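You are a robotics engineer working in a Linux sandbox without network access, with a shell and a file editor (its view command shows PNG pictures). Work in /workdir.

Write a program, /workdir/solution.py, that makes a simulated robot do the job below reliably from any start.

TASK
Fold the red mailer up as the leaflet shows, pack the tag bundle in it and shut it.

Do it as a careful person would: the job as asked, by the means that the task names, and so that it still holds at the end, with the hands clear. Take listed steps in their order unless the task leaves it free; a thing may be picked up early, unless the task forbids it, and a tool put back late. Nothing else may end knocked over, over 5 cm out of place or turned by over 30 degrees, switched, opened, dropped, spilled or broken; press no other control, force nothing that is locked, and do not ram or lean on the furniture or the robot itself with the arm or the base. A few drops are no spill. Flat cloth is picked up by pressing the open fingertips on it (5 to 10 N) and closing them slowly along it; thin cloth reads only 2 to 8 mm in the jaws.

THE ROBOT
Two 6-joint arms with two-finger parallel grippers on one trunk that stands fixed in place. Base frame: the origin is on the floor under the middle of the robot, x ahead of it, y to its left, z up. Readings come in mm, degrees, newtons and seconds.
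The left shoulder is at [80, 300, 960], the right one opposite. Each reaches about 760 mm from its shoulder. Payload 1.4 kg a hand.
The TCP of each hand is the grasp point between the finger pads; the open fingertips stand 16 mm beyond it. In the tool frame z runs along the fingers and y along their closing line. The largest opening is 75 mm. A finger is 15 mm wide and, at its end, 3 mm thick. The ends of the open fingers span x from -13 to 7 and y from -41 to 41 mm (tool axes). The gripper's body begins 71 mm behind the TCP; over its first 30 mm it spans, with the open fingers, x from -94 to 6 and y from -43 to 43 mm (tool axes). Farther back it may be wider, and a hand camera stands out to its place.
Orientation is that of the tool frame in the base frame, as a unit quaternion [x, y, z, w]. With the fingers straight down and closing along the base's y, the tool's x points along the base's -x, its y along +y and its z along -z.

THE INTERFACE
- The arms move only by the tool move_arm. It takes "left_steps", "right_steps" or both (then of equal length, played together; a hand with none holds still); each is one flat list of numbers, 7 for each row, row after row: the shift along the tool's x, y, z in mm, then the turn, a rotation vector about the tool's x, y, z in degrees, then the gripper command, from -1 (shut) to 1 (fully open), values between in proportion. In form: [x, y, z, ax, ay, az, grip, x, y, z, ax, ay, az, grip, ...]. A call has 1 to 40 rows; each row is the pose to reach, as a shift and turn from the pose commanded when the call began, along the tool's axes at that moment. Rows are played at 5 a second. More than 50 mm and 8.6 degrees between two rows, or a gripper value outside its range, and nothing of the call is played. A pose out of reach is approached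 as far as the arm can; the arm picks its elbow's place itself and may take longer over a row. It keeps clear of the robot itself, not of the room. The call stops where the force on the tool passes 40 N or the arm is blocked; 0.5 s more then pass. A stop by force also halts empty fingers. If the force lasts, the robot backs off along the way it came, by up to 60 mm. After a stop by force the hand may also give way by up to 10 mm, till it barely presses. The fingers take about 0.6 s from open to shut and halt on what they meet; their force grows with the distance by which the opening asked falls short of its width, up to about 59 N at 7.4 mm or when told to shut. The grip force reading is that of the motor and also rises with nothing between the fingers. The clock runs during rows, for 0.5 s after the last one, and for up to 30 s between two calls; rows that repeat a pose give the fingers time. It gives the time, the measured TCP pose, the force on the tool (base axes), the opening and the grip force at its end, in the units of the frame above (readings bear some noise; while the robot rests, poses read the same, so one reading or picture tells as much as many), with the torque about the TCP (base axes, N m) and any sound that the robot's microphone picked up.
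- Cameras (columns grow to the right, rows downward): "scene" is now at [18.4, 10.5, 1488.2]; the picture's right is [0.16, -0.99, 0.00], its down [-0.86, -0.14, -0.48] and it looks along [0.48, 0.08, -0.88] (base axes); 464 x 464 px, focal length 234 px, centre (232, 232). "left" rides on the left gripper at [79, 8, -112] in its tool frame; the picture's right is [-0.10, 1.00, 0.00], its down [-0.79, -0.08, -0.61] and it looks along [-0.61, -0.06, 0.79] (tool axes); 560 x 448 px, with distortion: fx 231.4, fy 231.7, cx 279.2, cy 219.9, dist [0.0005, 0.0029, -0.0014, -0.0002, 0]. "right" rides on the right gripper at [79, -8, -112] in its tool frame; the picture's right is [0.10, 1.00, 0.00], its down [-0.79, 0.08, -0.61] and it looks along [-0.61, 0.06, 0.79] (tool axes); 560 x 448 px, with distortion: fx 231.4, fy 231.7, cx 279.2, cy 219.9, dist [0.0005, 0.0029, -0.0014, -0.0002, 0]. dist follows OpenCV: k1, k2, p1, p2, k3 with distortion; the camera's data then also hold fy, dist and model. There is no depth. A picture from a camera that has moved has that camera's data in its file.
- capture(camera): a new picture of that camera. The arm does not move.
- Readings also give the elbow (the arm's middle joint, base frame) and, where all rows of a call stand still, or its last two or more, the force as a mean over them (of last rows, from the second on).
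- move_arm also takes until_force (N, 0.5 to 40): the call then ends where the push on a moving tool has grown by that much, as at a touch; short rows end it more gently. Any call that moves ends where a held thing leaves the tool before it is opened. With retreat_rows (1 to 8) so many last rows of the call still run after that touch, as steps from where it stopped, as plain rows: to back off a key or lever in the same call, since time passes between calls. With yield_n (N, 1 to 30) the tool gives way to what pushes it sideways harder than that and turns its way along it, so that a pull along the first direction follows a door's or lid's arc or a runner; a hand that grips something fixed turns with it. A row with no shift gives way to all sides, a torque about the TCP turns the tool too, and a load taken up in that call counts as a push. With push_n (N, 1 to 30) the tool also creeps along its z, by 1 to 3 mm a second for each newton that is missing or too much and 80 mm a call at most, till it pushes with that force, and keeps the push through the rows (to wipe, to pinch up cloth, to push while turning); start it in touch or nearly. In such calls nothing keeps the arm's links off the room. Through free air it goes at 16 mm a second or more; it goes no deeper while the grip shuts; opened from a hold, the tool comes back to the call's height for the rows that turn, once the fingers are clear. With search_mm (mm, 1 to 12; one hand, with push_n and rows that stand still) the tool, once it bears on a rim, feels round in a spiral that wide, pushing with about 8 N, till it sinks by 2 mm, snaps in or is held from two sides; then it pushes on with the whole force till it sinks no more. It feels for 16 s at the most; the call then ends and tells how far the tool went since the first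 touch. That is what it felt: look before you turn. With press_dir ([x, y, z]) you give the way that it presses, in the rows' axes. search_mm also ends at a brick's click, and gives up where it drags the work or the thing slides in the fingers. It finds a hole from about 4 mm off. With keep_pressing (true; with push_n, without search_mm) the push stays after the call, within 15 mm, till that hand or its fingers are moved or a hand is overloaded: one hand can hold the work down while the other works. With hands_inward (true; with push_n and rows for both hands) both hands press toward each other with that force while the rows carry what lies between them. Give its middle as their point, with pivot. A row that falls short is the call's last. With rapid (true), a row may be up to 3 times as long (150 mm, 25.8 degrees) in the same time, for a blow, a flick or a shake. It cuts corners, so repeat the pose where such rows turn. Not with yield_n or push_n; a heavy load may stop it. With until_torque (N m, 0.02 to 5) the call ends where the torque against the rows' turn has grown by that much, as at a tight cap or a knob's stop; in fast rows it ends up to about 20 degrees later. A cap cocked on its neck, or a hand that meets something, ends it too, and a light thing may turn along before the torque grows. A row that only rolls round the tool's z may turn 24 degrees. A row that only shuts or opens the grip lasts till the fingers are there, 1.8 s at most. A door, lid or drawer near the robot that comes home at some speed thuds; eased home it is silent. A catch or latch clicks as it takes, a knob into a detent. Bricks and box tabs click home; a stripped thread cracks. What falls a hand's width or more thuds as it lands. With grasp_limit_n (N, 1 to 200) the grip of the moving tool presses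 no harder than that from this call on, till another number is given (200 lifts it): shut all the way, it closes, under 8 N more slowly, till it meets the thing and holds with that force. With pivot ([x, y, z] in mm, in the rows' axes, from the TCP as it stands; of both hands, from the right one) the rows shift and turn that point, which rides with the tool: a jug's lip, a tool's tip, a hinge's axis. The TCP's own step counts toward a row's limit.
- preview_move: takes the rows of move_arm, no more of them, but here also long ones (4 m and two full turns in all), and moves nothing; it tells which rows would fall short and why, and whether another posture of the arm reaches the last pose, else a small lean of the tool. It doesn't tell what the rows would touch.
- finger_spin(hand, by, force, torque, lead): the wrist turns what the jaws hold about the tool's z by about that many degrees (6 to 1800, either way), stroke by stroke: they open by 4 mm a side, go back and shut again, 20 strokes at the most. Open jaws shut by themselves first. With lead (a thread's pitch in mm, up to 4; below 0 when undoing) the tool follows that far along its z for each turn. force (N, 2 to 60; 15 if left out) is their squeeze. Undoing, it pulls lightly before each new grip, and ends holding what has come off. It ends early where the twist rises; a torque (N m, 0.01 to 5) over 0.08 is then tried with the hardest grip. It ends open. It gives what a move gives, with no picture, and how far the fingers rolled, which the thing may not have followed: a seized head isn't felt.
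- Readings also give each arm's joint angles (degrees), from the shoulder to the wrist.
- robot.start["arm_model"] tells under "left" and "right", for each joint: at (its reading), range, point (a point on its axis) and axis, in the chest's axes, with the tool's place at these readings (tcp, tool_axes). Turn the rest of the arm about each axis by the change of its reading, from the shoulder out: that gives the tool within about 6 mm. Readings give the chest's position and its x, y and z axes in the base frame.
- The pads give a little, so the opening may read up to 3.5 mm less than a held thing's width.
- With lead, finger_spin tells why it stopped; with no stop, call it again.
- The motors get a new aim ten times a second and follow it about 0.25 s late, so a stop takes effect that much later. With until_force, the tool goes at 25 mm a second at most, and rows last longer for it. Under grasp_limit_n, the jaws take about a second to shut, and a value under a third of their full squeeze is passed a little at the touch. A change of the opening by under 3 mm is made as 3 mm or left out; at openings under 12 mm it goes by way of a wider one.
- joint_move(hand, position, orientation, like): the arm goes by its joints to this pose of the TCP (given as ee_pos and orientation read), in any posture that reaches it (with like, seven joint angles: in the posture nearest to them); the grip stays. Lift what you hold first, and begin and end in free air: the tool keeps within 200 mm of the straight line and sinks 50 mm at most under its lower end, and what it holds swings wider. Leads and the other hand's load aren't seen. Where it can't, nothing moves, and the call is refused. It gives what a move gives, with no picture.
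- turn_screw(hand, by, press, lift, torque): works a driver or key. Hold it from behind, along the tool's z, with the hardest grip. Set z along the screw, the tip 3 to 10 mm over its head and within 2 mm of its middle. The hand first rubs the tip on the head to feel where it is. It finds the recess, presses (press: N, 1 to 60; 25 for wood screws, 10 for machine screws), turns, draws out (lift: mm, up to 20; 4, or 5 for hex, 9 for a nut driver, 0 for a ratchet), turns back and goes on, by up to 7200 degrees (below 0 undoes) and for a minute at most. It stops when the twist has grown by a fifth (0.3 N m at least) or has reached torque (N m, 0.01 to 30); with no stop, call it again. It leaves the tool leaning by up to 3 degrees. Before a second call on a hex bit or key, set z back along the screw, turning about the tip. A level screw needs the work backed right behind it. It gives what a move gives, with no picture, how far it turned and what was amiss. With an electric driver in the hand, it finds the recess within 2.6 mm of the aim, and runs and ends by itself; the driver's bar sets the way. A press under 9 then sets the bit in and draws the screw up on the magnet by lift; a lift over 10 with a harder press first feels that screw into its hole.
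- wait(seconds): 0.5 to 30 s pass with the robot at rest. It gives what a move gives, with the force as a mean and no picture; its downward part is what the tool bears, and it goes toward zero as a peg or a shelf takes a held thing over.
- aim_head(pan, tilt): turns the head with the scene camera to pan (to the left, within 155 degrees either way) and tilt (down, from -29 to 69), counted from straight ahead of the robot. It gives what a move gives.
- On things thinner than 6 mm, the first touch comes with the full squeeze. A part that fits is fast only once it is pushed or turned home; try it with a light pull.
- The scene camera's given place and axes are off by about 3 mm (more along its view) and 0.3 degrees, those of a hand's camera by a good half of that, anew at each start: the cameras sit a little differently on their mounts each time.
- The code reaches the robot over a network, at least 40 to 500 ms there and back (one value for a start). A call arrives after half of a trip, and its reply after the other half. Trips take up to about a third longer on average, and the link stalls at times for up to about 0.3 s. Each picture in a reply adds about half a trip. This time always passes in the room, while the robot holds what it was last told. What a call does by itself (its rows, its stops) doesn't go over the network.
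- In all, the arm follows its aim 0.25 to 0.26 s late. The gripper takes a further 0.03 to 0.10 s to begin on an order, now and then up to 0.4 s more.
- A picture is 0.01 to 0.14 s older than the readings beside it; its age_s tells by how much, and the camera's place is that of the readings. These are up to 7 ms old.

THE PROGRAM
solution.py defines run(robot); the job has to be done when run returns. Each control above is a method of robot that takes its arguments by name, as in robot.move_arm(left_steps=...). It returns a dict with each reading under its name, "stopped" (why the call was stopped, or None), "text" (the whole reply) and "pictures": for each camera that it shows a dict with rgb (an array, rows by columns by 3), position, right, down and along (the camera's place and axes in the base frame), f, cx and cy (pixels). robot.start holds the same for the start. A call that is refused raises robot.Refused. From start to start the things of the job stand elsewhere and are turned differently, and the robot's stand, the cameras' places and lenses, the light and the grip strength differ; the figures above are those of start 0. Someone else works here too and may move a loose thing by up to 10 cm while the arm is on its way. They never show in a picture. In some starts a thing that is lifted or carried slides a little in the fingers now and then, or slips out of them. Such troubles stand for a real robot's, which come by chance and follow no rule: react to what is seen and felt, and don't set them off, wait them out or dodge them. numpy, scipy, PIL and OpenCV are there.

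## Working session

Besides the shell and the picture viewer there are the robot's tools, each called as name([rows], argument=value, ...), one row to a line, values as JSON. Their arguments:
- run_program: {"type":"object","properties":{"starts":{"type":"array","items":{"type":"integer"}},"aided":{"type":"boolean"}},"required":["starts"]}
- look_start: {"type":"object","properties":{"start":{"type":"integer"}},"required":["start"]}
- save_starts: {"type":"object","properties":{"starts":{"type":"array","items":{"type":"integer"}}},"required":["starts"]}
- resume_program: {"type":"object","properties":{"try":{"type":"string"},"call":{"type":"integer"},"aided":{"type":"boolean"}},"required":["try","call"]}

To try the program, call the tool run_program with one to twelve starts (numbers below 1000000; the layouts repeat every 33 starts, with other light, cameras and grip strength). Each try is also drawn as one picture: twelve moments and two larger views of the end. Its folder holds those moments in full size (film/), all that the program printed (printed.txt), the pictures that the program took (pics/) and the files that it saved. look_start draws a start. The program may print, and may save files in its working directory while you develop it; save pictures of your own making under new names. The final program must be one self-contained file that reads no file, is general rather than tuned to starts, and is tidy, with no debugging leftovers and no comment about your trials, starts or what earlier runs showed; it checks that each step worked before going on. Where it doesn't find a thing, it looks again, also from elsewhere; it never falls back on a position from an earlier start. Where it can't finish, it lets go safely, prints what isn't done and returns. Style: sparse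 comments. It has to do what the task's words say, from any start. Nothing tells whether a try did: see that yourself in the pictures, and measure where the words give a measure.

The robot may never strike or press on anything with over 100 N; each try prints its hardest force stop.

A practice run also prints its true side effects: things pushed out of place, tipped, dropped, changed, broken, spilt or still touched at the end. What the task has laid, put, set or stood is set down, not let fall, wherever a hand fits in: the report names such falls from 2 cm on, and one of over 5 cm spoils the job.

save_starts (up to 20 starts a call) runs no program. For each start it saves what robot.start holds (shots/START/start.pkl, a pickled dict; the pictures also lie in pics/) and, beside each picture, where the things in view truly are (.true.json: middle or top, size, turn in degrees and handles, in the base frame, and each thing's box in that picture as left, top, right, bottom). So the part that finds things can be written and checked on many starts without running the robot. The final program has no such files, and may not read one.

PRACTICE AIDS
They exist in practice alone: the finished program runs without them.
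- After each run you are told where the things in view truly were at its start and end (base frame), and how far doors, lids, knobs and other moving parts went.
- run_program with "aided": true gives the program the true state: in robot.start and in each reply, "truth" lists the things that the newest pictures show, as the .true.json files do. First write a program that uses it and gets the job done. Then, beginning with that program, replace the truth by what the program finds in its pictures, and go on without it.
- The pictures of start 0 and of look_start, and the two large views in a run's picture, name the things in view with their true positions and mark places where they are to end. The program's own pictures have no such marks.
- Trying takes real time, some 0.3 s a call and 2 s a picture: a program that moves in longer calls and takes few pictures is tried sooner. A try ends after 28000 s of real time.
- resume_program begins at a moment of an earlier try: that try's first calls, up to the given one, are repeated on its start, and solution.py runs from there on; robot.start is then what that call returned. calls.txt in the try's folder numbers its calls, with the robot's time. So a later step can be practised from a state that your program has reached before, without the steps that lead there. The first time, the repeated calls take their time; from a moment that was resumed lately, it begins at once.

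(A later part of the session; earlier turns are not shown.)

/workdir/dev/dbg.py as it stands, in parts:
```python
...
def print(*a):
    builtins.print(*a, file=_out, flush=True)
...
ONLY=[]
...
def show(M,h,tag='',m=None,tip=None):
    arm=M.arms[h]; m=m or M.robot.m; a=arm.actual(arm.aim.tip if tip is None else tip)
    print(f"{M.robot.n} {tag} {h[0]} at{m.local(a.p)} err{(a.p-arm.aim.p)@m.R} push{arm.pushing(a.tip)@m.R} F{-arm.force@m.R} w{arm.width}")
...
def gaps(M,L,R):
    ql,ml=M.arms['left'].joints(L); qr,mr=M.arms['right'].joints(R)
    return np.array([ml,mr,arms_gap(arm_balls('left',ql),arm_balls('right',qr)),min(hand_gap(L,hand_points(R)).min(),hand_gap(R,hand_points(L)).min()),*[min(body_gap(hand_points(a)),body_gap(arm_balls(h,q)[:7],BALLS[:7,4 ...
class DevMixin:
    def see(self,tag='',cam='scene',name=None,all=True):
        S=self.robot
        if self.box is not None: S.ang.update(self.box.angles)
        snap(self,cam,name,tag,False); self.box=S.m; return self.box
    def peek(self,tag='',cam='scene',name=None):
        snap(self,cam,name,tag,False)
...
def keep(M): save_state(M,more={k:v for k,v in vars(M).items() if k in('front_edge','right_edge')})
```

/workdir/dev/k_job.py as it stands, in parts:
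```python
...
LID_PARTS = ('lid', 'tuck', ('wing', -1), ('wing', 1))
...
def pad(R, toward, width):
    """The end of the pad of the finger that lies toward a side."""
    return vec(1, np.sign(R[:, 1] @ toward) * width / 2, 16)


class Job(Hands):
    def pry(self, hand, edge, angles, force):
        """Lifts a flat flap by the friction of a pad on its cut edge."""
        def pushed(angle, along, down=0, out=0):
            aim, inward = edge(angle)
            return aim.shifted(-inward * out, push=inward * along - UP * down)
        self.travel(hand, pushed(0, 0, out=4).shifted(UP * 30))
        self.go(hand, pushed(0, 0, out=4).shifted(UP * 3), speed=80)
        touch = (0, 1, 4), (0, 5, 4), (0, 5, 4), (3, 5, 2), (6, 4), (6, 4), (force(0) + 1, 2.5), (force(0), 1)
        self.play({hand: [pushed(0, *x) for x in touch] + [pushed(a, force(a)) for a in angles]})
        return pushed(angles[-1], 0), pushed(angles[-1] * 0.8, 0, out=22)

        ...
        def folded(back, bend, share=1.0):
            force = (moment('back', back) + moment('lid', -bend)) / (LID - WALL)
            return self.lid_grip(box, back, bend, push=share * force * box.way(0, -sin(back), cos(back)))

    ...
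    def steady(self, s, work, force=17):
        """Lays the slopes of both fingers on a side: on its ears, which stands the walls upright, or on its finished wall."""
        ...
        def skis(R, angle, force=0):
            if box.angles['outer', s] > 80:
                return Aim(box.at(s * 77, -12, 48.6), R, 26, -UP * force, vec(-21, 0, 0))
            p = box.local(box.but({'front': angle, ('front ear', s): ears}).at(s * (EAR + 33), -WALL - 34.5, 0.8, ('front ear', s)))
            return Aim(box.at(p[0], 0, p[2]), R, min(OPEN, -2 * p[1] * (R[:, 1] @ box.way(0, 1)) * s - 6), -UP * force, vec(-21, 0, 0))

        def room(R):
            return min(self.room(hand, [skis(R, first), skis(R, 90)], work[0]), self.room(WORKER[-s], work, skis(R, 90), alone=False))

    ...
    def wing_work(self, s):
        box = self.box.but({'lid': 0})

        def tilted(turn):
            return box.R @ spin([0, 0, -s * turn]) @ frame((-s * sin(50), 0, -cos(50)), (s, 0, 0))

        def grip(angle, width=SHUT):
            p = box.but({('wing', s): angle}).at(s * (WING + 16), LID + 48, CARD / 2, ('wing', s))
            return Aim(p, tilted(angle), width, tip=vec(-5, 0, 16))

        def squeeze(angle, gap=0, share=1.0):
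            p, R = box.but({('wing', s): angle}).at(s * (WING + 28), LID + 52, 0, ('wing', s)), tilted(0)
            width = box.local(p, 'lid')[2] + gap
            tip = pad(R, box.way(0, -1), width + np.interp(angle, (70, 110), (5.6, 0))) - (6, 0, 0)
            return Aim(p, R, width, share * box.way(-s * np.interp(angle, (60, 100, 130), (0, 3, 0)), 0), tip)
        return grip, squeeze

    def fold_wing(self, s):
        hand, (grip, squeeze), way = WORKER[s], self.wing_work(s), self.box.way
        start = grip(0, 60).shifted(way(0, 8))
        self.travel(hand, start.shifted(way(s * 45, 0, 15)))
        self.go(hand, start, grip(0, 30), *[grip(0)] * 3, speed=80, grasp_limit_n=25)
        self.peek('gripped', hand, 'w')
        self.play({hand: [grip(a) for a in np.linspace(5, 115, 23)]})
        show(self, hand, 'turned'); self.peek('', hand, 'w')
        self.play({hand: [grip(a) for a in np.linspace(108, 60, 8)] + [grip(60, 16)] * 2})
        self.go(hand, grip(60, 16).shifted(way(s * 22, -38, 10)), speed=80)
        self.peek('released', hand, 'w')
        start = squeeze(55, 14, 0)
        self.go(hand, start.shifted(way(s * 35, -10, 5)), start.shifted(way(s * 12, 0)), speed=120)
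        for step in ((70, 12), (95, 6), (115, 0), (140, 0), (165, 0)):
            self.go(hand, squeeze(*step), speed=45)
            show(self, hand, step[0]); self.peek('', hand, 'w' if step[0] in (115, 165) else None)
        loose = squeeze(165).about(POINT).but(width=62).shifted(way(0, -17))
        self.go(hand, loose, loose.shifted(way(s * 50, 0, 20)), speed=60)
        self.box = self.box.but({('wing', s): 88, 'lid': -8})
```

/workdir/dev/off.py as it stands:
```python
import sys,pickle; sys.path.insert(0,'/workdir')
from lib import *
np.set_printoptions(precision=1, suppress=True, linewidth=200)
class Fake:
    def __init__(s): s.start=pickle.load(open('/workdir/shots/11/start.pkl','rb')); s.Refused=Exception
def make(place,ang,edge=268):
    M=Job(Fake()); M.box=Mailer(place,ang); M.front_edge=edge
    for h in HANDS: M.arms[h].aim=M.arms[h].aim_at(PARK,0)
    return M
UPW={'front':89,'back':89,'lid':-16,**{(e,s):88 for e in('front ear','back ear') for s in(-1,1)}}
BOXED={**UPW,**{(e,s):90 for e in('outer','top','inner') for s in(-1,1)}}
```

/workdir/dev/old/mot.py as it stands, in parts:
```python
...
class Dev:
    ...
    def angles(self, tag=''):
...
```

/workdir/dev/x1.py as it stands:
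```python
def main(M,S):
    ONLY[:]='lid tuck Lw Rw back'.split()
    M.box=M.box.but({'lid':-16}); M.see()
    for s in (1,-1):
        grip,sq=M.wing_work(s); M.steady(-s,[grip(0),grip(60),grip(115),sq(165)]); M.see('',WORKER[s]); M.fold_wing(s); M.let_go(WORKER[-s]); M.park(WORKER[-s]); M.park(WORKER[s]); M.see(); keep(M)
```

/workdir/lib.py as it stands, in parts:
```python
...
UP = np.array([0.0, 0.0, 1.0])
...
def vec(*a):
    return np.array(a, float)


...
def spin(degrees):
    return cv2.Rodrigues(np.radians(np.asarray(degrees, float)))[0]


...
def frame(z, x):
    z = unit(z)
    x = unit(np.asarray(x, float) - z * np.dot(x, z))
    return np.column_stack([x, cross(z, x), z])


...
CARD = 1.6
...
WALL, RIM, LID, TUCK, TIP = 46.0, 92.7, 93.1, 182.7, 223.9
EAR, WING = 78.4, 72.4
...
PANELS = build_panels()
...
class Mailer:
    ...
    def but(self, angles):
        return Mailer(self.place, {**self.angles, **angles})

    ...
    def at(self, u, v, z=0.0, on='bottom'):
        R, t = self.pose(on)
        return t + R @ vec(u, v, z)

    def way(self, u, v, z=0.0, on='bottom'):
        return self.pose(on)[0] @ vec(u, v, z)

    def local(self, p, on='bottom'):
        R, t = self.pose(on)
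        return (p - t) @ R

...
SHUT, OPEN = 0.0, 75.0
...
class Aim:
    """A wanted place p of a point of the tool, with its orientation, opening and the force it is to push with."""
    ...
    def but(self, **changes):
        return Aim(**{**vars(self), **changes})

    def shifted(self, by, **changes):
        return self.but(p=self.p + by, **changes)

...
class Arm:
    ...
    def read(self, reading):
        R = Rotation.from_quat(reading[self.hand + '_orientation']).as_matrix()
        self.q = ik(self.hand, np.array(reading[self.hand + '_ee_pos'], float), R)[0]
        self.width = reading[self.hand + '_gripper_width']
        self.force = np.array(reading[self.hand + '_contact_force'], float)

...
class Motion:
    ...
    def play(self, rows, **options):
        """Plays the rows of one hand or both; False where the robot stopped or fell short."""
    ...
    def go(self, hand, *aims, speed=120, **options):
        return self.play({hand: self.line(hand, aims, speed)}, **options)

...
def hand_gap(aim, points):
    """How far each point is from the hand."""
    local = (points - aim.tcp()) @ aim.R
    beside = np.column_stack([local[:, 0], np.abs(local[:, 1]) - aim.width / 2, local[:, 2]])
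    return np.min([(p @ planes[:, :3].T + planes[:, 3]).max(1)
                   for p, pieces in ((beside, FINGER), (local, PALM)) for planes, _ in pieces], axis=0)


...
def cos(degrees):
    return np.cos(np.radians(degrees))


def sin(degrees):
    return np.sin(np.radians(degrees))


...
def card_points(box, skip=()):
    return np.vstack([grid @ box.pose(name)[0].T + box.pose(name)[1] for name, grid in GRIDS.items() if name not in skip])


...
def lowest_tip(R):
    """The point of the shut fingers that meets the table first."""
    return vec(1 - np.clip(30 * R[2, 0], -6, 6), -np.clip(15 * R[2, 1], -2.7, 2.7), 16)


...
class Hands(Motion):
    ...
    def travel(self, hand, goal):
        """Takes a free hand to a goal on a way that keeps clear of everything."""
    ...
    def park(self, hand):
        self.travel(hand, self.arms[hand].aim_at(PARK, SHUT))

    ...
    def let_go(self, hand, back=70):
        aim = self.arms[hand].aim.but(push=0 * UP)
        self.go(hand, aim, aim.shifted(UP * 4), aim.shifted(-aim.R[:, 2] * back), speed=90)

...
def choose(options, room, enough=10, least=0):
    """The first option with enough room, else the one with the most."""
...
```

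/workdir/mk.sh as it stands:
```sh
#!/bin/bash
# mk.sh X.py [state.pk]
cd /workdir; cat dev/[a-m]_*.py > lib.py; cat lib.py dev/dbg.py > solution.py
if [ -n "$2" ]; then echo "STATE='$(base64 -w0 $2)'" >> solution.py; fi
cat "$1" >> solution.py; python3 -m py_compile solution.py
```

```bash
cd /workdir && ./o | cut -c1-170;  python3 sheet.py last '0*w' -c 5 -s 0.6
```

```text
runs/060_start11
      [413.9 104.6 -87.9]  
steady [ 6.9 -0.  -7.2] 25.536553557239827
      [414.2 104.9 -87.7]  back=89 lid=-17 tuck=1
     gripped [414.6 104.7 -87.5]  back=90 tuck=1
9 turned r at[64.4 29.6 93.6] err[-0.7 -2.8 -2.5] push[ 1.6  0.2 -0.2] F[-6.   4.3 -0.8] w1.4
      [414.6 104.3 -87.5]  back=90 tuck=1 Rw=114
     released [414.7 104.3 -87.6]  back=89 lid=-9 tuck=1 Rw=58
15 70 r at[ 82.3  20.1 102.1] err[ 0.4 -0.5  1.9] push[-2.   0.3 -2.4] F[-1.1 -1.8 -0.4] w38.5
      [414.7 104.1 -87.5]  back=89 lid=-9 tuck=1 Rw=75
17 95 r at[ 69.3  19.6 100.9] err[-0.7  0.8  0.6] push[-2.1 -0.2 -0.1] F[-2.7 -4.2 -0.2] w34.6
      [414.7 104.1 -87.5]  back=90 lid=-9 tuck=1 Rw=96
19 115 r at[68.8 26.9 97.6] err[ 8.   5.9 -2.6] push[-6.5 -1.5 -2.2] F[-5.4 -4.6 -2.2] w26.6
      [414.7 104.3 -87.5]  back=90 lid=-8 tuck=1 Rw=100
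21 140 r at[66.9 32.4 95.2] err[15.1  5.6 -4.9] push[-9.3 -1.7 -5. ] F[-10.2   3.1  -4. ] w19.8
      [415.5 104.9 -86.8]  back=90 lid=-7 tuck=1 Rw=110
23 165 r at[67.3 41.3 94.3] err[18.9  8.  -5.7] push[-11.   -0.9  -5.4] F[-13.    3.9  -5.3] w9.4
      [418.1 106.4 -85. ]  back=90 lid=-5 tuck=1 Rw=132
      [418.8 106.1 -84.7]  tuck=1
STATE 29
steady [-6.5 -2.4 -7.2] 25.638976141201
      [420.9 106.9 -82.8]  back=90 lid=-15 tuck=1 Rw=67
     gripped [415.2 108.8 -78.8]  back=84 lid=2 Lw=-2 Rw=57
37 turned l at[-67.2  41.7  98. ] err[-7.3 -0.7  2. ] push[ 1.4  2.3 -4.1] F[ 6.7  1.3 -0.9] w1.4
      [415.1 109.  -78.5]  back=84 tuck=1 Lw=111 Rw=57
     released [416.4 108.7 -79.4]  back=89 lid=-10 Lw=56 Rw=58
43 70 l at[-79.8  29.6 100.4] err[-1.1 -0.   0.3] push[ 2.3 -0.1 -1.5] F[0.3 1.6 0.6] w37.4
      [416.4 108.7 -79.4]  back=89 lid=-11 tuck=1 Lw=77 Rw=58
45 95 l at[-66.7  28.7 100.7] err[0.8 1.7 0.6] push[ 1.9 -0.2 -0.1] F[ 4.1 -4.2 -0.6] w34.6
      [416.5 108.3 -79.4] tilt 1 z 742.0 back=89 lid=-12 tuck=1 Lw=102 Rw=60
47 115 l at[-63.   39.1  99.9] err[-4.   9.9 -0.1] push[ 5.3 -2.  -2.4] F[ 6.5 -5.6 -2.6] w27.0
      [416.3 107.  -79.3] tilt 2 z 744.0 back=89 lid=-11 tuck=1 Lw=114 Rw=62
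49 140 l at[-56.9  46.8  99.2] err[-7.5  9.9 -0.8] push[ 7.1 -2.1 -4.8] F[ 5.9  2.  -3. ] w19.8
      [415.5 105.7 -79.1] tilt 3 z 746.0 lid=-11 tuck=1 Lw=146 Rw=63
51 165 l at[-55.8  53.6  99.6] err[-10.8   8.6  -0.4] push[10.9 -0.9 -8.1] F[10.6 -0.5 -6. ] w10.1
      [417.  105.  -80.1] tilt 3 z 746.0 lid=-4 Lw=172 Rw=64
      [415.9 107.7 -78.8]  tuck=1 Lw=90
STATE 57
```

```bash
cd /workdir && python3 - <<'E'
s=open('dev/k_job.py').read()
s=s.replace("start = squeeze(55, 14, 0)","start = squeeze(55, 30, 0)")
s=s.replace("((70, 12), (95, 6), (115, 0), (140, 0), (165, 0))","((70, 30), (95, 30), (112, 28), (125, 12), (140, 0), (168, 0))")
s=s.replace("step[0] in (115, 165)","step[0] in (112, 168)").replace("loose = squeeze(165)","loose = squeeze(168)")
s=s.replace("return Aim(box.at(s * 77, -12, 48.6), R, 26, -UP * force, vec(-21, 0, 0))","return Aim(box.at(s * 78, -12, 48.6), R, 24, -UP * force, vec(-15, 0, 6))")
open('dev/k_job.py','w').write(s)
E
./mk.sh dev/x1.py runs/058_start11/state11.pk
```

```text
(no output)
```

resume_program(try="058_start11", call=220, aided=true)

```text
start 11: the program ran to its end; ended at 537 s after 61 calls; force stops 0; side effects: none; picture: runs/061_start11/film.png
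truly, at the start (base frame, mm): red mailer middle [410.0, -9.0, 741.0], turned -77.0 degrees; tag bundle middle [531.0, -178.0, 751.0], turned 91.0 degrees; red mailer inside top [414.0, -8.0, 742.0], turned -77.0 degrees; red mailer left front ear middle [323.0, 72.0, 741.0], turned to -0.0 degrees (shut 90.0, open 0.0); red mailer left wall top middle [382.0, 118.0, 741.0], turned to -0.0 degrees (shut 90.0, open 0.0); red mailer left outer wall middle [388.0, 93.0, 741.0], turned to -0.0 degrees (shut 90.0, open 0.0); red mailer left inner wall middle [376.0, 143.0, 741.0], turned to 0.0 degrees (shut 90.0, open 0.0); red mailer front wall middle [343.0, -24.0, 741.0], turned to 0.0 degrees (shut 90.0, open 0.0); red mailer left back ear middle [455.0, 101.0, 741.0], turned to 0.0 degrees (shut 90.0, open 0.0); red mailer back wall middle [478.0, 6.0, 741.0], turned to -0.0 degrees (shut 90.0, open 0.0); red mailer left lid wing middle [527.0, 109.0, 741.0], turned to 0.0 degrees (shut 90.0, open 0.0); red mailer right front ear middle [365.0, -119.0, 741.0], turned to -0.0 degrees (shut 90.0, open 0.0); red mailer lid middle [545.0, 21.0, 741.0], turned to -0.0 degrees (shut 90.0, open 0.0); red mailer right outer wall middle [433.0, -111.0, 741.0], turned to -0.0 degrees (shut 90.0, open 0.0); red mailer right back ear middle [498.0, -90.0, 741.0], turned to 0.0 degrees (shut 90.0, open 0.0); red mailer right wall top middle [439.0, -136.0, 741.0], turned to -0.0 degrees (shut 90.0, open 0.0)
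truly, at the end (base frame, mm): red mailer middle [413.0, 106.0, 741.0], turned -85.0 degrees; tag bundle middle [412.0, 103.0, 753.0], turned -84.0 degrees; red mailer inside top [417.0, 107.0, 742.0], turned -85.0 degrees; red mailer left lid wing middle [452.0, 198.0, 835.0], turned to 25.5 degrees (shut 90.0, open 0.0); red mailer left wall top middle [406.0, 185.0, 788.0], turned to 92.9 degrees (shut 90.0, open 0.0); red mailer left outer wall middle [406.0, 187.0, 765.0], turned to 89.4 degrees (shut 90.0, open 0.0); red mailer left inner wall middle [406.0, 182.0, 765.0], turned to 86.2 degrees (shut 90.0, open 0.0); red mailer tuck flap middle [478.0, 112.0, 896.0], turned to 1.4 degrees (shut 90.0, open 0.0)
truly, parts that move: red mailer left front ear turns from 90 (shut) to 0 (open) degrees: -0 at the start, -0 to 90.1 on the way, 89.4 at the end; red mailer left wall top turns from 90 (shut) to 0 (open) degrees: -0 at the start, -0 to 93.6 on the way, 92.9 at the end; red mailer left outer wall turns from 90 (shut) to 0 (open) degrees: -0 at the start, -0 to 90.6 on the way, 89.4 at the end; red mailer left inner wall turns from 90 (shut) to 0 (open) degrees: 0 at the start, 0 to 91.9 on the way, 86.2 at the end; red mailer front wall turns from 90 (shut) to 0 (open) degrees: 0 at the start, 0 to 89.5 on the way, 89.5 at the end; red mailer left back ear turns from 90 (shut) to 0 (open) degrees: 0 at the start, 0 to 0 on the way, 0 at the end; red mailer back wall turns from 90 (shut) to 0 (open) degrees: -0 at the start, -0 to 90.2 on the way, 89.8 at the end; red mailer left lid wing turns from 90 (shut) to 0 (open) degrees: 0 at the start, -1.3 to 113.8 on the way, 25.5 at the end
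```

```bash
cd /workdir && ./o | cut -c1-170;  python3 sheet.py last '0*w' -c 5 -s 0.6
```

```text
runs/061_start11
      [413.9 104.6 -87.9]  
steady [ 6.9 -0.  -7.2] 31.88926099411124
      [414.2 104.9 -87.6]  back=89 lid=-17 tuck=1
     gripped [414.7 104.6 -87.6]  back=90 tuck=1
9 turned r at[64.5 29.5 93.8] err[-0.6 -2.9 -2.3] push[ 2.   0.2 -0.8] F[-6.   3.5  1.3] w1.4
      [414.6 104.3 -87.6]  back=90 tuck=1 Rw=114
     released [414.7 104.3 -87.6]  back=89 lid=-9 tuck=1 Rw=57
15 70 r at[ 82.6  18.8 101.3] err[ 0.5 -2.   1.1] push[-2.   0.3 -1.3] F[-1.6  3.7  0.3] w56.9
      [414.7 104.3 -87.6]  back=89 lid=-10 tuck=1 Rw=76
17 95 r at[ 67.3  16.4 102.7] err[-2.8 -2.6  2.4] push[-1.3 -0.1 -0.9] F[-2.1  0.3 -1. ] w59.8
      [414.7 104.3 -87.7]  back=89 lid=-14 tuck=1 Rw=61
19 112 r at[ 59.3  18.4 103.3] err[-2.8 -2.2  3. ] push[-0.5 -0.2 -2. ] F[-1.6  2.4 -1. ] w54.7
      [414.7 104.3 -87.7]  back=89 lid=-14 tuck=1 Rw=57
21 125 r at[56.1 22.5 99. ] err[-0.3 -0.9 -1.2] push[1.1 0.  0.8] F[-2.   5.   0.8] w36.0
      [414.7 104.3 -87.6]  back=90 lid=-7 tuck=2 Rw=55
23 140 r at[52.  26.5 97.4] err[ 1.  -1.1 -2.7] push[1.5 0.  1.4] F[-2.   2.8  0.5] w19.4
      [415.1 104.3 -87.3]  back=90 lid=-1 tuck=2 Rw=36
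25 168 r at[46.  40.6 99.9] err[ 1.2  1.  -0.1] push[-0.4 -0.5 -1.2] F[-3.7  6.6 -0.4] w6.8
      [415.1 104.3 -87.3]  back=90 lid=-2 tuck=1 Rw=19
      [415.2 104.2 -87.2]  tuck=1
STATE 31
steady [-6.5 -2.4 -7.2] 23.44536615948178
      [416.  104.4 -86.5]  back=90 lid=-14 tuck=1 Rw=42
     gripped [414.2 105.8 -85.1]  back=89 Lw=-1 Rw=22
39 turned l at[-66.2  32.5  96.3] err[-2.6 -1.9  0.4] push[ 0.1  2.6 -3.6] F[ 4.9  3.5 -1.3] w1.4
      [414.3 105.6 -85.4]  back=90 tuck=1 Lw=114 Rw=19
     released [414.4 105.6 -85.4]  back=89 lid=-9 Lw=57 Rw=37
45 70 l at[-81.7  22.7  99.4] err[-0.7 -0.2 -0.5] push[0.7 0.5 0.6] F[ 0.2 -4.2  1.1] w56.2
      [414.4 105.6 -85.4]  back=89 lid=-10 tuck=1 Lw=77 Rw=38
47 95 l at[-67.5  19.1 101.7] err[ 1.6 -1.6  1.9] push[ 2.4  0.7 -0.7] F[ 1.2 -3.   0.1] w59.4
      [414.4 105.6 -85.4]  back=89 lid=-11 tuck=1 Lw=99 Rw=38
49 112 l at[-57.9  20.3 100.9] err[ 3.1 -2.   1. ] push[-0.9  0.3  1.2] F[ 1.1 -4.3  0.5] w55.4
      [414.4 105.6 -85.4]  back=89 lid=-16 tuck=1 Lw=57 Rw=38
51 125 l at[-54.1  26.8 100.9] err[1.1 1.6 1. ] push[-0.2  0.1  0.1] F[-0.3  4.8  0.6] w36.7
      [414.3 105.6 -85.3]  back=90 lid=-9 tuck=4 Lw=54 Rw=36
53 140 l at[-47.7  34.   99.6] err[ 1.1  2.7 -0.3] push[-1.7 -0.8  1.8] F[ 0.9 -1.7  2. ] w19.1
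      [413.3 106.  -84.8]  back=90 lid=-4 tuck=2 Lw=35 Rw=27
55 168 l at[-41.9  43.2 100.2] err[0.2 0.5 0.4] push[-0.1 -0.1 -0.4] F[0.2 4.8 0.1] w8.3
      [413.7 106.1 -84.8]  back=90 lid=-3 tuck=1 Lw=21 Rw=25
      [413.  106.1 -85. ]  tuck=1 Lw=26
STATE 61
```

```bash
cd /workdir && python3 - <<'E'
s=open('dev/k_job.py').read()
a=s.index("        def squeeze(angle"); b=s.index("        return grip, squeeze")
s=s[:a]+'''        def squeeze(angle, lid=0, behind=0):
            """The front finger on the wing, the other one behind the lid."""
            p, R = box.but({('wing', s): angle, 'lid': lid}).at(s * (WING + 23), LID + 52, 0, ('wing', s)), tilted(0)
            width = box.local(p, 'lid')[2] + behind
            tip = pad(R, box.way(0, -1), width + np.interp(angle, (70, 110), (5.6, 0))) - (6, 0, 0)
            return Aim(p, R, width, box.way(-s * np.interp(angle, (60, 100, 140), (0, 3.5, 0)), 0), tip)
'''+s[b:]
s=s.replace("start = squeeze(55, 30, 0)","start = squeeze(55, -10, 36)")
s=s.replace("((70, 30), (95, 30), (112, 28), (125, 12), (140, 0), (168, 0))","((70, -10, 36), (95, -11, 36), (115, -13, 36), (128, -8, 15), (142, 0, 0), (168, 0, 0))")
s=s.replace("step[0] in (112, 168)","step[0] in (115, 168)")
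open('dev/k_job.py','w').write(s)
E
./mk.sh dev/x1.py runs/058_start11/state11.pk
```

```text
(no output)
```

resume_program(try="058_start11", call=220, aided=true)

```text
start 11: the program ran to its end; ended at 537 s after 61 calls; force stops 0; side effects: none; picture: runs/062_start11/film.png
truly, at the start (base frame, mm): red mailer middle [410.0, -9.0, 741.0], turned -77.0 degrees; tag bundle middle [531.0, -178.0, 751.0], turned 91.0 degrees; red mailer inside top [414.0, -8.0, 742.0], turned -77.0 degrees; red mailer left front ear middle [323.0, 72.0, 741.0], turned to -0.0 degrees (shut 90.0, open 0.0); red mailer left wall top middle [382.0, 118.0, 741.0], turned to -0.0 degrees (shut 90.0, open 0.0); red mailer left outer wall middle [388.0, 93.0, 741.0], turned to -0.0 degrees (shut 90.0, open 0.0); red mailer left inner wall middle [376.0, 143.0, 741.0], turned to 0.0 degrees (shut 90.0, open 0.0); red mailer front wall middle [343.0, -24.0, 741.0], turned to 0.0 degrees (shut 90.0, open 0.0); red mailer left back ear middle [455.0, 101.0, 741.0], turned to 0.0 degrees (shut 90.0, open 0.0); red mailer back wall middle [478.0, 6.0, 741.0], turned to -0.0 degrees (shut 90.0, open 0.0); red mailer left lid wing middle [527.0, 109.0, 741.0], turned to 0.0 degrees (shut 90.0, open 0.0); red mailer right front ear middle [365.0, -119.0, 741.0], turned to -0.0 degrees (shut 90.0, open 0.0); red mailer lid middle [545.0, 21.0, 741.0], turned to -0.0 degrees (shut 90.0, open 0.0); red mailer right outer wall middle [433.0, -111.0, 741.0], turned to -0.0 degrees (shut 90.0, open 0.0); red mailer right back ear middle [498.0, -90.0, 741.0], turned to 0.0 degrees (shut 90.0, open 0.0); red mailer right wall top middle [439.0, -136.0, 741.0], turned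 to -0.0 degrees (shut 90.0, open 0.0)
truly, at the end (base frame, mm): red mailer middle [415.0, 104.0, 741.0], turned -87.0 degrees; tag bundle middle [414.0, 102.0, 753.0], turned -87.0 degrees; red mailer inside top [419.0, 105.0, 742.0], turned -87.0 degrees; red mailer left lid wing middle [447.0, 179.0, 836.0], turned to 87.8 degrees (shut 90.0, open 0.0); red mailer left wall top middle [411.0, 183.0, 788.0], turned to 92.9 degrees (shut 90.0, open 0.0); red mailer left outer wall middle [411.0, 185.0, 765.0], turned to 89.4 degrees (shut 90.0, open 0.0); red mailer left inner wall middle [411.0, 180.0, 765.0], turned to 86.2 degrees (shut 90.0, open 0.0); red mailer tuck flap middle [476.0, 107.0, 897.0], turned to 1.4 degrees (shut 90.0, open 0.0)
truly, parts that move: red mailer left front ear turns from 90 (shut) to 0 (open) degrees: -0 at the start, -0 to 90.2 on the way, 89.4 at the end; red mailer left wall top turns from 90 (shut) to 0 (open) degrees: -0 at the start, -0 to 93.5 on the way, 92.9 at the end; red mailer left outer wall turns from 90 (shut) to 0 (open) degrees: -0 at the start, -0 to 90.6 on the way, 89.4 at the end; red mailer left inner wall turns from 90 (shut) to 0 (open) degrees: 0 at the start, 0 to 91.9 on the way, 86.2 at the end; red mailer front wall turns from 90 (shut) to 0 (open) degrees: 0 at the start, 0 to 89.5 on the way, 89.5 at the end; red mailer left back ear turns from 90 (shut) to 0 (open) degrees: 0 at the start, 0 to 0 on the way, 0 at the end; red mailer back wall turns from 90 (shut) to 0 (open) degrees: -0 at the start, -0 to 90.7 on the way, 90.7 at the end; red mailer left lid wing turns from 90 (shut) to 0 (open) degrees: 0 at the start, 0 to 167.2 on the way, 87.8 at the end
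```

```bash
cd /workdir && ./o | cut -c1-170;  python3 sheet.py last '0*w' -c 5 -s 0.6
```

```text
runs/062_start11
      [413.9 104.6 -87.9]  
steady [ 6.9 -0.  -7.2] 31.88926099411124
      [414.3 104.9 -87.6]  back=89 lid=-17 tuck=1
     gripped [414.6 104.7 -87.5]  back=90 tuck=1
9 turned r at[64.2 30.  94.3] err[-0.9 -2.5 -1.8] push[ 2.1  0.6 -0.6] F[-6.2  2.1 -0.5] w1.4
      [414.6 104.3 -87.5]  back=90 tuck=1 Rw=114
     released [414.7 104.3 -87.5]  back=89 lid=-9 tuck=1 Rw=58
15 70 r at[ 80.4  35.1 104.8] err[0.  0.1 1.8] push[-1.9 -0.2 -1.7] F[-0.2 -0.4 -0.5] w49.3
      [414.8 104.3 -87.6]  back=89 lid=-9 tuck=1 Rw=71
17 95 r at[ 68.3  34.1 105.4] err[-2.3 -0.4  1.9] push[-2.1  0.  -0.3] F[-2.3 -0.9 -0.5] w49.3
      [414.6 104.3 -87.7]  back=89 lid=-14 tuck=1 Rw=102
19 115 r at[ 61.4  33.9 104.9] err[-1.3 -4.2  1.5] push[-1.7  0.3 -1.5] F[-3.   4.7 -0.6] w46.1
      [414.8 104.2 -87.7]  back=89 lid=-17 tuck=1 Rw=113
21 128 r at[60.4 35.1 99.2] err[ 2.1 -0.7 -3. ] push[-0.5 -0.2  0.8] F[-0.  -5.8  0.9] w27.7
      [414.8 104.3 -87.6]  back=90 lid=-10 Rw=123
23 142 r at[57.9 31.7 96.1] err[ 3.7 -0.4 -4. ] push[ 0.2 -0.3  0.8] F[ 0.3 -6.4 -0.3] w15.8
      [414.8 104.3 -87.6]  back=90 lid=-2 tuck=1 Rw=138
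25 168 r at[54.3 39.7 97.4] err[ 4.5 -1.  -2.6] push[-2.1  0.3 -1. ] F[-3.5  3.  -0.2] w5.8
      [415.1 104.3 -87.2]  back=90 tuck=1 Rw=168
      [415.2 104.2 -87.2]  tuck=1
STATE 31
steady [-6.5 -2.4 -7.2] 23.44536615948178
      [415.  104.1 -87.3]  back=90 lid=-9 tuck=1 Rw=90
     gripped [415.2 104.2 -87.3]  back=90 Rw=90
39 turned l at[-64.7  29.7  95.6] err[ 0.6 -1.8 -0.2] push[-1.5  3.2 -3.2] F[3.2 1.8 0.2] w1.4
      [414.9 104.4 -87. ]  back=90 tuck=1 Lw=114 Rw=90
     released [415.  104.5 -87. ]  back=90 lid=-9 tuck=1 Lw=58 Rw=90
45 70 l at[-80.5  33.9 103. ] err[-0.  -0.2  0.2] push[0.8 0.5 0.1] F[ 1.5 -0.9  1.9] w49.3
      [414.9 104.6 -87. ]  back=90 lid=-9 tuck=1 Lw=72 Rw=90
47 95 l at[-68.6  32.6 103.4] err[ 2.1 -0.7  0.2] push[0.5 0.8 1.9] F[ 2.8 -6.4  1.3] w49.3
      [415.  104.5 -87. ]  back=90 lid=-13 tuck=1 Lw=101 Rw=90
49 115 l at[-59.8  34.1 103.2] err[ 3.1 -2.9 -0.1] push[-1.4  0.8  2.3] F[0.9 0.8 2. ] w46.1
      [415.  104.5 -87.1]  back=90 lid=-18 tuck=1 Lw=115 Rw=90
51 128 l at[-57.5  33.5 101.6] err[ 1.  -1.1 -0.4] push[-0.7  0.4  1.3] F[ 1.  -6.2 -0.5] w27.4
      [415.  104.4 -87.3]  back=90 lid=-7 tuck=1 Lw=130 Rw=90
53 142 l at[-55.3  31.6  98.9] err[-0.9  0.5 -1. ] push[-0.2  0.2  0.8] F[ 2.6 -4.3 -0.1] w14.8
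      [415.  104.5 -87.2]  back=90 tuck=2 Lw=142 Rw=90
55 168 l at[-51.6  40.6  99.4] err[-1.7  0.4 -0.5] push[ 1.2 -0.2 -0.7] F[ 2.   3.4 -0.4] w6.8
      [414.9 104.3 -87.3]  back=91 lid=-2 tuck=1 Lw=167 Rw=90
      [415.  104.4 -87.1]  tuck=1 Lw=88
STATE 61
```

```bash
cd /workdir
python3 - <<'E'
s=open('dev/k_job.py').read()
s=s.replace("""        for step in ((70, -10, 36), (95, -11, 36), (115, -13, 36), (128, -8, 15), (142, 0, 0), (168, 0, 0)):
            self.go(hand, squeeze(*step), speed=45)
            show(self, hand, step[0]); self.peek('', hand, 'w' if step[0] in (115, 168) else None)
""","""        self.go(hand, *[squeeze(*x) for x in ((70, -10, 36), (95, -11, 36), (115, -13, 36), (128, -8, 15), (142, 0, 0), (168, 0, 0), (168, 0, 0))], speed=45)
        self.peek('squeezed', hand)
""")
s+='''
    def tuck_grip(self, lid, tuck, width=SHUT):
        box = self.box.but({'lid': lid, 'tuck': tuck})
        return Aim(box.at(-25, TUCK + 12, CARD / 2, 'tuck'), frame(box.way(0, -1, 0, 'tuck'), box.way(-1, 0)), width)

    def fold_tuck(self):
        hand, grip, way = 'left', self.tuck_grip, self.box.way
        start = grip(0, 8, 70).shifted(way(0, 14))
        self.travel(hand, start.shifted(UP * 50))
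        self.go(hand, start, grip(4, 8, 30), *[grip(4, 8)] * 3, speed=80, grasp_limit_n=25)
        self.peek('gripped', hand, 't')
        self.play({hand: [grip(4 - 22 * t, 8 + 92 * t) for t in np.linspace(0.05, 1, 20)]})
        show(self, hand, 'turned'); self.peek('', hand, 't')
        self.play({hand: [grip(-18 + 14 * t, 100 - 48 * t) for t in np.linspace(0.15, 1, 7)] + [grip(-4, 52, 24)] * 2})
        self.go(hand, grip(-4, 52, 24).shifted(-grip(-4, 52).R[:, 2] * 50), speed=80)
        self.box = self.box.but({'lid': -8, 'tuck': 50})

    def tip_lid(self):
        """Pushes the lid forward, so that the wings go in and it stays half shut."""
        hand, box = 'left', self.box

        def lid(angle):
            R = frame(box.way(0.2, 0.15, -1), box.way(0, -1))
            return Aim(box.but({'lid': angle}).at(-10, TUCK + 14, 0, 'tuck'), R, push=-UP * 2, tip=vec(7, 0, 16))
        start = lid(box.angles['lid'] - 8)
        self.travel(hand, start.shifted(UP * 40))
        self.go(hand, start, lid(0), lid(14), speed=50)
        self.peek('14')
        self.let_go('right')
        self.park('right')
        self.play({hand: [lid(a) for a in range(18, 75, 4)]})
        show(self, hand, 'down'); self.peek('', hand, 't')
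        self.go(hand, lid(50), lid(25), lid(25).shifted(UP * 40), speed=80)
        self.box = box.but({'lid': 35})

    def lid_pinch(self, lid, tuck, tilt=None, reach=25, gap=0):
        """One finger on the tuck, the other on the lid."""
        box = self.box.but({'lid': lid, 'tuck': tuck})
        a, b = box.at(0, TUCK + reach, 0, 'tuck'), box.at(0, TUCK - reach, 0, 'lid')
        tilt = tuck / 2 + lid - 90 if tilt is None else tilt
        R = frame(box.way(0, sin(tilt), -cos(tilt)), box.way(1, 0))
        width = np.linalg.norm(b - a) + gap
        return Aim(a, R, width, tip=pad(R, box.way(0, -1), width))

    def backstop(self):
        hand, box = 'left', self.box

        def options():
            for tilt in (25, 35, 15):
                R = frame(box.way(sin(tilt), 0, -cos(tilt)), box.way(-1, 0))
                aim = Aim(box.at(10, WALL, 0), R, tip=lowest_tip(R))
                rim = np.array([box.at(u, WALL + CARD / 2, 48) for u in range(-70, 71, 2)])
                for _ in range(3):
                    aim = aim.shifted(box.way(0, 1.5 - hand_gap(aim, rim).min()))
                yield aim
        work = [self.lid_pinch(40, 50, 5), self.lid_pinch(60, 75), self.lid_pinch(71, 118)]
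        aim = choose(options(), lambda a: min(self.room(hand, [a], work[0]), self.room('right', work, a)))
        print('backstop', box.local(aim.p), aim.R[:, 2] @ box.R * 10, self.room(hand, [aim], work[0], card_points(box, [n for n in PANELS if n not in LID_PARTS])), self.gaps, self.room('right', work, aim), self.gaps)
        self.travel(hand, aim.shifted(box.way(-10, 12, 40)))
        self.go(hand, aim.shifted(box.way(0, 8, 4)), aim.shifted(UP * 3), aim.but(push=-UP * 4), aim.but(push=-UP * 15), speed=50)
        show(self, hand, 'backstop')

    def shut_lid(self):
        hand, box, pinch = 'right', self.box, self.lid_pinch
        start = pinch(box.angles['lid'] - 5, box.angles['tuck'], 8, 28)
        self.travel(hand, start.shifted(UP * 30))
        self.go(hand, start, speed=80)
        for step in ((50, 54, 8, 28), (62, 62, 8, 28), (62, 78, None, 28), (57, 96, None, 27), (54, 118), (71, 118)):
            self.go(hand, pinch(*step), speed=40, grasp_limit_n=30)
            show(self, hand, step); self.peek('', hand, 'c')
        R = frame(box.way(0, sin(10), -cos(10)), box.way(1, 0))

        def press(lid, force=0):
            return Aim(box.but({'lid': lid}).at(0, TUCK - 25, 0, 'lid'), R, 48, -UP * force, pad(R, box.way(0, 1), 48))
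        self.go(hand, press(72, 2), speed=40)
        self.peek('open', hand, 'c')
        self.go(hand, press(90, 6), press(92, 12), press(92, 12), speed=30)
        show(self, hand, 'pressed'); self.peek('', hand, 'c')
        self.let_go(hand)
        self.peek('', hand, 'c')
'''
open('dev/k_job.py','w').write(s)
E
cat > dev/x1.py <<'E'
def main(M,S):
    ONLY[:]='lid tuck Lw Rw back front'.split()
    M.see()
    g=M.tuck_grip; M.steady(1,[g(4,8),g(-7,50),g(-18,100)]); M.see('','left'); M.fold_tuck(); M.see(); M.tip_lid(); M.see('','left'); keep(M)
    M.backstop(); M.see(); keep(M); M.shut_lid(); M.let_go('left'); M.park('left'); M.park('right'); M.see()
E
./mk.sh dev/x1.py runs/062_start11/state61.pk
```

```text
(no output)
```

resume_program(try="062_start11", call=281, aided=true)

```text
start 11: the program ran to its end; ended at 581 s after 22 calls; force stops 0; side effects: none; picture: runs/063_start11/film.png
truly, at the start (base frame, mm): red mailer middle [410.0, -9.0, 741.0], turned -77.0 degrees; tag bundle middle [531.0, -178.0, 751.0], turned 91.0 degrees; red mailer inside top [414.0, -8.0, 742.0], turned -77.0 degrees; red mailer left front ear middle [323.0, 72.0, 741.0], turned to -0.0 degrees (shut 90.0, open 0.0); red mailer left wall top middle [382.0, 118.0, 741.0], turned to -0.0 degrees (shut 90.0, open 0.0); red mailer left outer wall middle [388.0, 93.0, 741.0], turned to -0.0 degrees (shut 90.0, open 0.0); red mailer left inner wall middle [376.0, 143.0, 741.0], turned to 0.0 degrees (shut 90.0, open 0.0); red mailer front wall middle [343.0, -24.0, 741.0], turned to 0.0 degrees (shut 90.0, open 0.0); red mailer left back ear middle [455.0, 101.0, 741.0], turned to 0.0 degrees (shut 90.0, open 0.0); red mailer back wall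 middle [478.0, 6.0, 741.0], turned to -0.0 degrees (shut 90.0, open 0.0); red mailer left lid wing middle [527.0, 109.0, 741.0], turned to 0.0 degrees (shut 90.0, open 0.0); red mailer right front ear middle [365.0, -119.0, 741.0], turned to -0.0 degrees (shut 90.0, open 0.0); red mailer lid middle [545.0, 21.0, 741.0], turned to -0.0 degrees (shut 90.0, open 0.0); red mailer right outer wall middle [433.0, -111.0, 741.0], turned to -0.0 degrees (shut 90.0, open 0.0); red mailer right back ear middle [498.0, -90.0, 741.0], turned to 0.0 degrees (shut 90.0, open 0.0); red mailer right wall top middle [439.0, -136.0, 741.0], turned to -0.0 degrees (shut 90.0, open 0.0)
truly, at the end (base frame, mm): red mailer middle [416.0, 104.0, 741.0], turned -87.0 degrees; tag bundle middle [415.0, 101.0, 753.0], turned -86.0 degrees; red mailer inside top [420.0, 104.0, 742.0], turned -87.0 degrees; red mailer tuck flap middle [383.0, 102.0, 857.0], turned to 49.1 degrees (shut 90.0, open 0.0); red mailer lid middle [432.0, 105.0, 822.0], turned to 38.9 degrees (shut 90.0, open 0.0); red mailer left lid wing middle [414.0, 177.0, 813.0], turned to 87.8 degrees (shut 90.0, open 0.0); red mailer left wall top middle [411.0, 183.0, 788.0], turned to 92.9 degrees (shut 90.0, open 0.0); red mailer right wall top middle [420.0, 25.0, 788.0], turned to 94.0 degrees (shut 90.0, open 0.0); red mailer front wall middle [370.0, 101.0, 764.0], turned to 89.5 degrees (shut 90.0, open 0.0); red mailer left inner wall middle [411.0, 180.0, 765.0], turned to 86.2 degrees (shut 90.0, open 0.0); red mailer left outer wall middle [411.0, 185.0, 765.0], turned to 89.4 degrees (shut 90.0, open 0.0); red mailer right inner wall middle [420.0, 28.0, 765.0], turned to 85.1 degrees (shut 90.0, open 0.0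); red mailer right outer wall middle [421.0, 23.0, 765.0], turned to 89.4 degrees (shut 90.0, open 0.0); mailer leaflet middle [731.0, 136.0, 882.0], turned -93.0 degrees
truly, parts that move: red mailer left front ear turns from 90 (shut) to 0 (open) degrees: -0 at the start, -0 to -0 on the way, -0 at the end; red mailer left wall top turns from 90 (shut) to 0 (open) degrees: -0 at the start, -0 to 93.5 on the way, 92.9 at the end; red mailer left outer wall turns from 90 (shut) to 0 (open) degrees: -0 at the start, -0 to 90.6 on the way, 89.4 at the end; red mailer left inner wall turns from 90 (shut) to 0 (open) degrees: 0 at the start, 0 to 91.9 on the way, 86.2 at the end; red mailer front wall turns from 90 (shut) to 0 (open) degrees: 0 at the start, 0 to 89.5 on the way, 89.5 at the end; red mailer left back ear turns from 90 (shut) to 0 (open) degrees: 0 at the start, 0 to 0 on the way, 0 at the end; red mailer back wall turns from 90 (shut) to 0 (open) degrees: -0 at the start, -0 to 91.6 on the way, 91.3 at the end; red mailer left lid wing turns from 90 (shut) to 0 (open) degrees: 0 at the start, 0 to 167.2 on the way, 87.8 at the end
```

```bash
cd /workdir && ./o | cut -c1-190;  python3 sheet.py last '0*[tc]' -c 4 -s 0.6
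```

```text
runs/063_start11
      [415.  104.4 -87.1]  tuck=1 Lw=88
steady [-7.2 -2.6 -6.4] 10.17465983165323
      [414.9 104.4 -87.2]  front=90 back=91 lid=-9 tuck=1 Lw=88
     gripped [415.  104.6 -87.1]  front=90 back=91 lid=4 tuck=7 Lw=88
9 turned l at[-24.5  59.5 135.6] err[ 0.2 -0.7  0.7] push[-0.6  1.5  0.1] F[ 3.2  1.7 -5. ] w1.4
      [415.1 104.6 -87.2]  front=90 back=89 lid=-15 tuck=98 Lw=88 Rw=90
      [415.  104.5 -87.1]  front=90 back=90 lid=-7 tuck=49 Lw=88 Rw=90
     14 [415.1 104.6 -87.1]  front=90 back=91 lid=13 tuck=53 Lw=88 Rw=94
19 down l at[-11.8 -53.9  66.7] err[-1.2 -1.3  0.7] push[ 1.   0.8 -4.1] F[ 0.3  1.3 -3.3] w0.0
      [415.7 104.3 -86.7]  front=90 back=92 lid=76 tuck=49 Lw=88
      [415.9 104.  -86.5]  front=90 back=91 lid=39 tuck=49 Lw=88
STATE 22
Traceback (most recent call last):
  File "solution.py", line 1241, in run
    main(M,S)
    ~~~~^^^^^
  File "solution.py", line 1250, in main
    M.backstop(); M.see(); keep(M); M.shut_lid(); M.let_go('left'); M.park('left'); M.park('right'); M.see()
    ~~~~~~~~~~^^
  File "solution.py", line 1102, in backstop
    aim = choose(options(), lambda a: min(self.room(hand, [a], work[0]), self.room('right', work, a)))
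  File "solution.py", line 739, in choose
    raise Trouble('no room for the hands')
<run_path>.Trouble: no room for the hands

[-17.2 -56.7  -1.9  -2.1  85.4  91.5  92.8  99.  193.2]
```

```bash
cd /workdir && python3 - <<'E'
s=open('dev/k_job.py').read()
s=s.replace("""        R = frame(box.way(0, sin(tilt), -cos(tilt)), box.way(1, 0))
        width = np.linalg.norm(b - a) + gap
        return Aim(a, R, width, tip=pad(R, box.way(0, -1), width))""","""        R = box.R @ spin([tilt, 0, 0]) @ frame((-sin(self.aside), 0, -cos(self.aside)), (1, 0, 0))
        width = np.linalg.norm(b - a) + gap
        return Aim(a, R, width, tip=pad(R, box.way(0, -1), width) + (6, 0, 0))""")
s=s.replace("class Job(Hands):\n","class Job(Hands):\n    aside = 30\n\n")
open('dev/k_job.py','w').write(s)
E
./mk.sh dev/x1.py runs/063_start11/state22.pk
cat > /tmp/t.py <<'E'
exec(open('/workdir/dev/off.py').read())
for x,y in ((416,104),(410,65),(455,65),(380,65)):
  for aside in (20,30,40):
    M=make((x,y,-90),{**BOXED,'lid':39,'tuck':49,('wing',1):90,('wing',-1):90},x-55); M.aside=aside; box=M.box
    work=[M.lid_pinch(34,49,8,28),M.lid_pinch(62,62,8,28),M.lid_pinch(57,96),M.lid_pinch(71,118),M.lid_pinch(90,90,10)]
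    res=[]
    for tilt in (25,35,45):
      for back in (0,-10,10):
        R=box.R@spin([back,0,0])@frame((sin(tilt),0,-cos(tilt)),(-1,0,0))
        aim=Aim(box.at(10,WALL,0),R,tip=lowest_tip(R)); rim=np.array([box.at(u,WALL+CARD/2,48) for u in range(-70,71,2)])
        for _ in range(4): aim=aim.shifted(box.way(0,1.5-hand_gap(aim,rim).min()))
        a=M.room('left',[aim],work[0],card_points(box,[n for n in PANELS if n not in LID_PARTS])); g=M.gaps; b=M.room('right',work,aim)
        res.append((round(min(np.delete(g,7).min(),b)),tilt,back,round(g[0]),round(g[7]),round(M.gaps[0]),round(M.gaps[1]),round(box.local(aim.p)[1])))
    print(x,y,aside,sorted(res)[::-1][:3])
E
python3 /tmp/t.py
```

```text
416 104 20 [(2, 45, -10, 40, -1, 12, 2, 66), (-10, 45, 0, 45, -6, 12, -10, 68), (-16, 35, -10, 35, 2, 12, -16, 63)]
416 104 30 [(13, 45, -10, 40, -1, 29, 18, 66), (0, 45, 0, 45, -6, 29, 4, 68), (-3, 35, -10, 35, 2, 29, -3, 63)]
416 104 40 [(14, 35, -10, 35, 2, 46, 14, 63), (13, 45, -10, 40, -1, 46, 36, 66), (0, 45, 0, 45, -6, 46, 19, 68)]
410 65 20 [(8, 45, -10, 40, -1, 28, 8, 66), (-11, 45, 0, 46, -6, 28, -11, 68), (-11, 35, -10, 33, 2, 28, -11, 63)]
410 65 30 [(13, 45, -10, 40, -1, 44, 22, 66), (2, 35, -10, 33, 2, 44, 2, 63), (0, 45, 0, 46, -6, 44, 4, 68)]
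410 65 40 [(14, 35, -10, 33, 2, 47, 15, 63), (13, 45, -10, 40, -1, 47, 35, 66), (0, 45, 0, 46, -6, 47, 19, 68)]
455 65 20 [(4, 45, -10, 18, -1, 13, 4, 66), (-11, 45, 0, 35, -6, 13, -11, 68), (-20, 35, -10, 11, 2, 13, -20, 63)]
455 65 30 [(13, 45, -10, 18, -1, 28, 22, 66), (0, 45, 0, 35, -6, 28, 4, 68), (-3, 35, -10, 11, 2, 28, -3, 63)]
455 65 40 [(13, 45, -10, 18, -1, 42, 36, 66), (11, 35, -10, 11, 2, 42, 15, 63), (0, 45, 0, 35, -6, 42, 19, 68)]
380 65 20 [(8, 45, -10, 43, -1, 37, 8, 66), (-11, 45, 0, 46, -6, 37, -11, 68), (-11, 35, -10, 47, 2, 37, -11, 63)]
380 65 30 [(13, 45, -10, 43, -1, 50, 22, 66), (2, 35, -10, 47, 2, 50, 2, 63), (0, 45, 0, 46, -6, 50, 4, 68)]
380 65 40 [(14, 35, -10, 47, 2, 42, 14, 63), (13, 45, -10, 43, -1, 42, 35, 66), (0, 45, 0, 46, -6, 42, 20, 68)]
```

```bash
cd /workdir && python3 - <<'E'
s=open('dev/k_job.py').read()
s=s.replace("aside = 30","aside = 40")
s=s.replace("""            for tilt in (25, 35, 15):
                R = frame(box.way(sin(tilt), 0, -cos(tilt)), box.way(-1, 0))
                aim = Aim(box.at(10, WALL, 0), R, tip=lowest_tip(R))""","""            for tilt in (40, 45, 35):
                R = box.R @ spin([-10, 0, 0]) @ frame((sin(tilt), 0, -cos(tilt)), (-1, 0, 0))
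                aim = Aim(box.at(22, WALL, 0), R, tip=lowest_tip(R))""")
s=s.replace("""        R = frame(box.way(0, sin(10), -cos(10)), box.way(1, 0))

        def press(lid, force=0):
            return Aim(box.but({'lid': lid}).at(0, TUCK - 25, 0, 'lid'), R, 48, -UP * force, pad(R, box.way(0, 1), 48))""","""        R = pinch(90, 90, 10).R

        def press(lid, force=0):
            return Aim(box.but({'lid': lid}).at(0, TUCK - 25, 0, 'lid'), R, 48, -UP * force, pad(R, box.way(0, 1), 48) + (6, 0, 0))""")
open('dev/k_job.py','w').write(s)
E
cat > dev/x1.py <<'E'
def main(M,S):
    ONLY[:]='lid tuck Lw Rw back front'.split()
    M.backstop(); M.see(); keep(M); M.shut_lid(); M.let_go('left'); M.park('left'); M.park('right'); M.see()
E
./mk.sh dev/x1.py runs/063_start11/state22.pk
```

```text
(no output)
```

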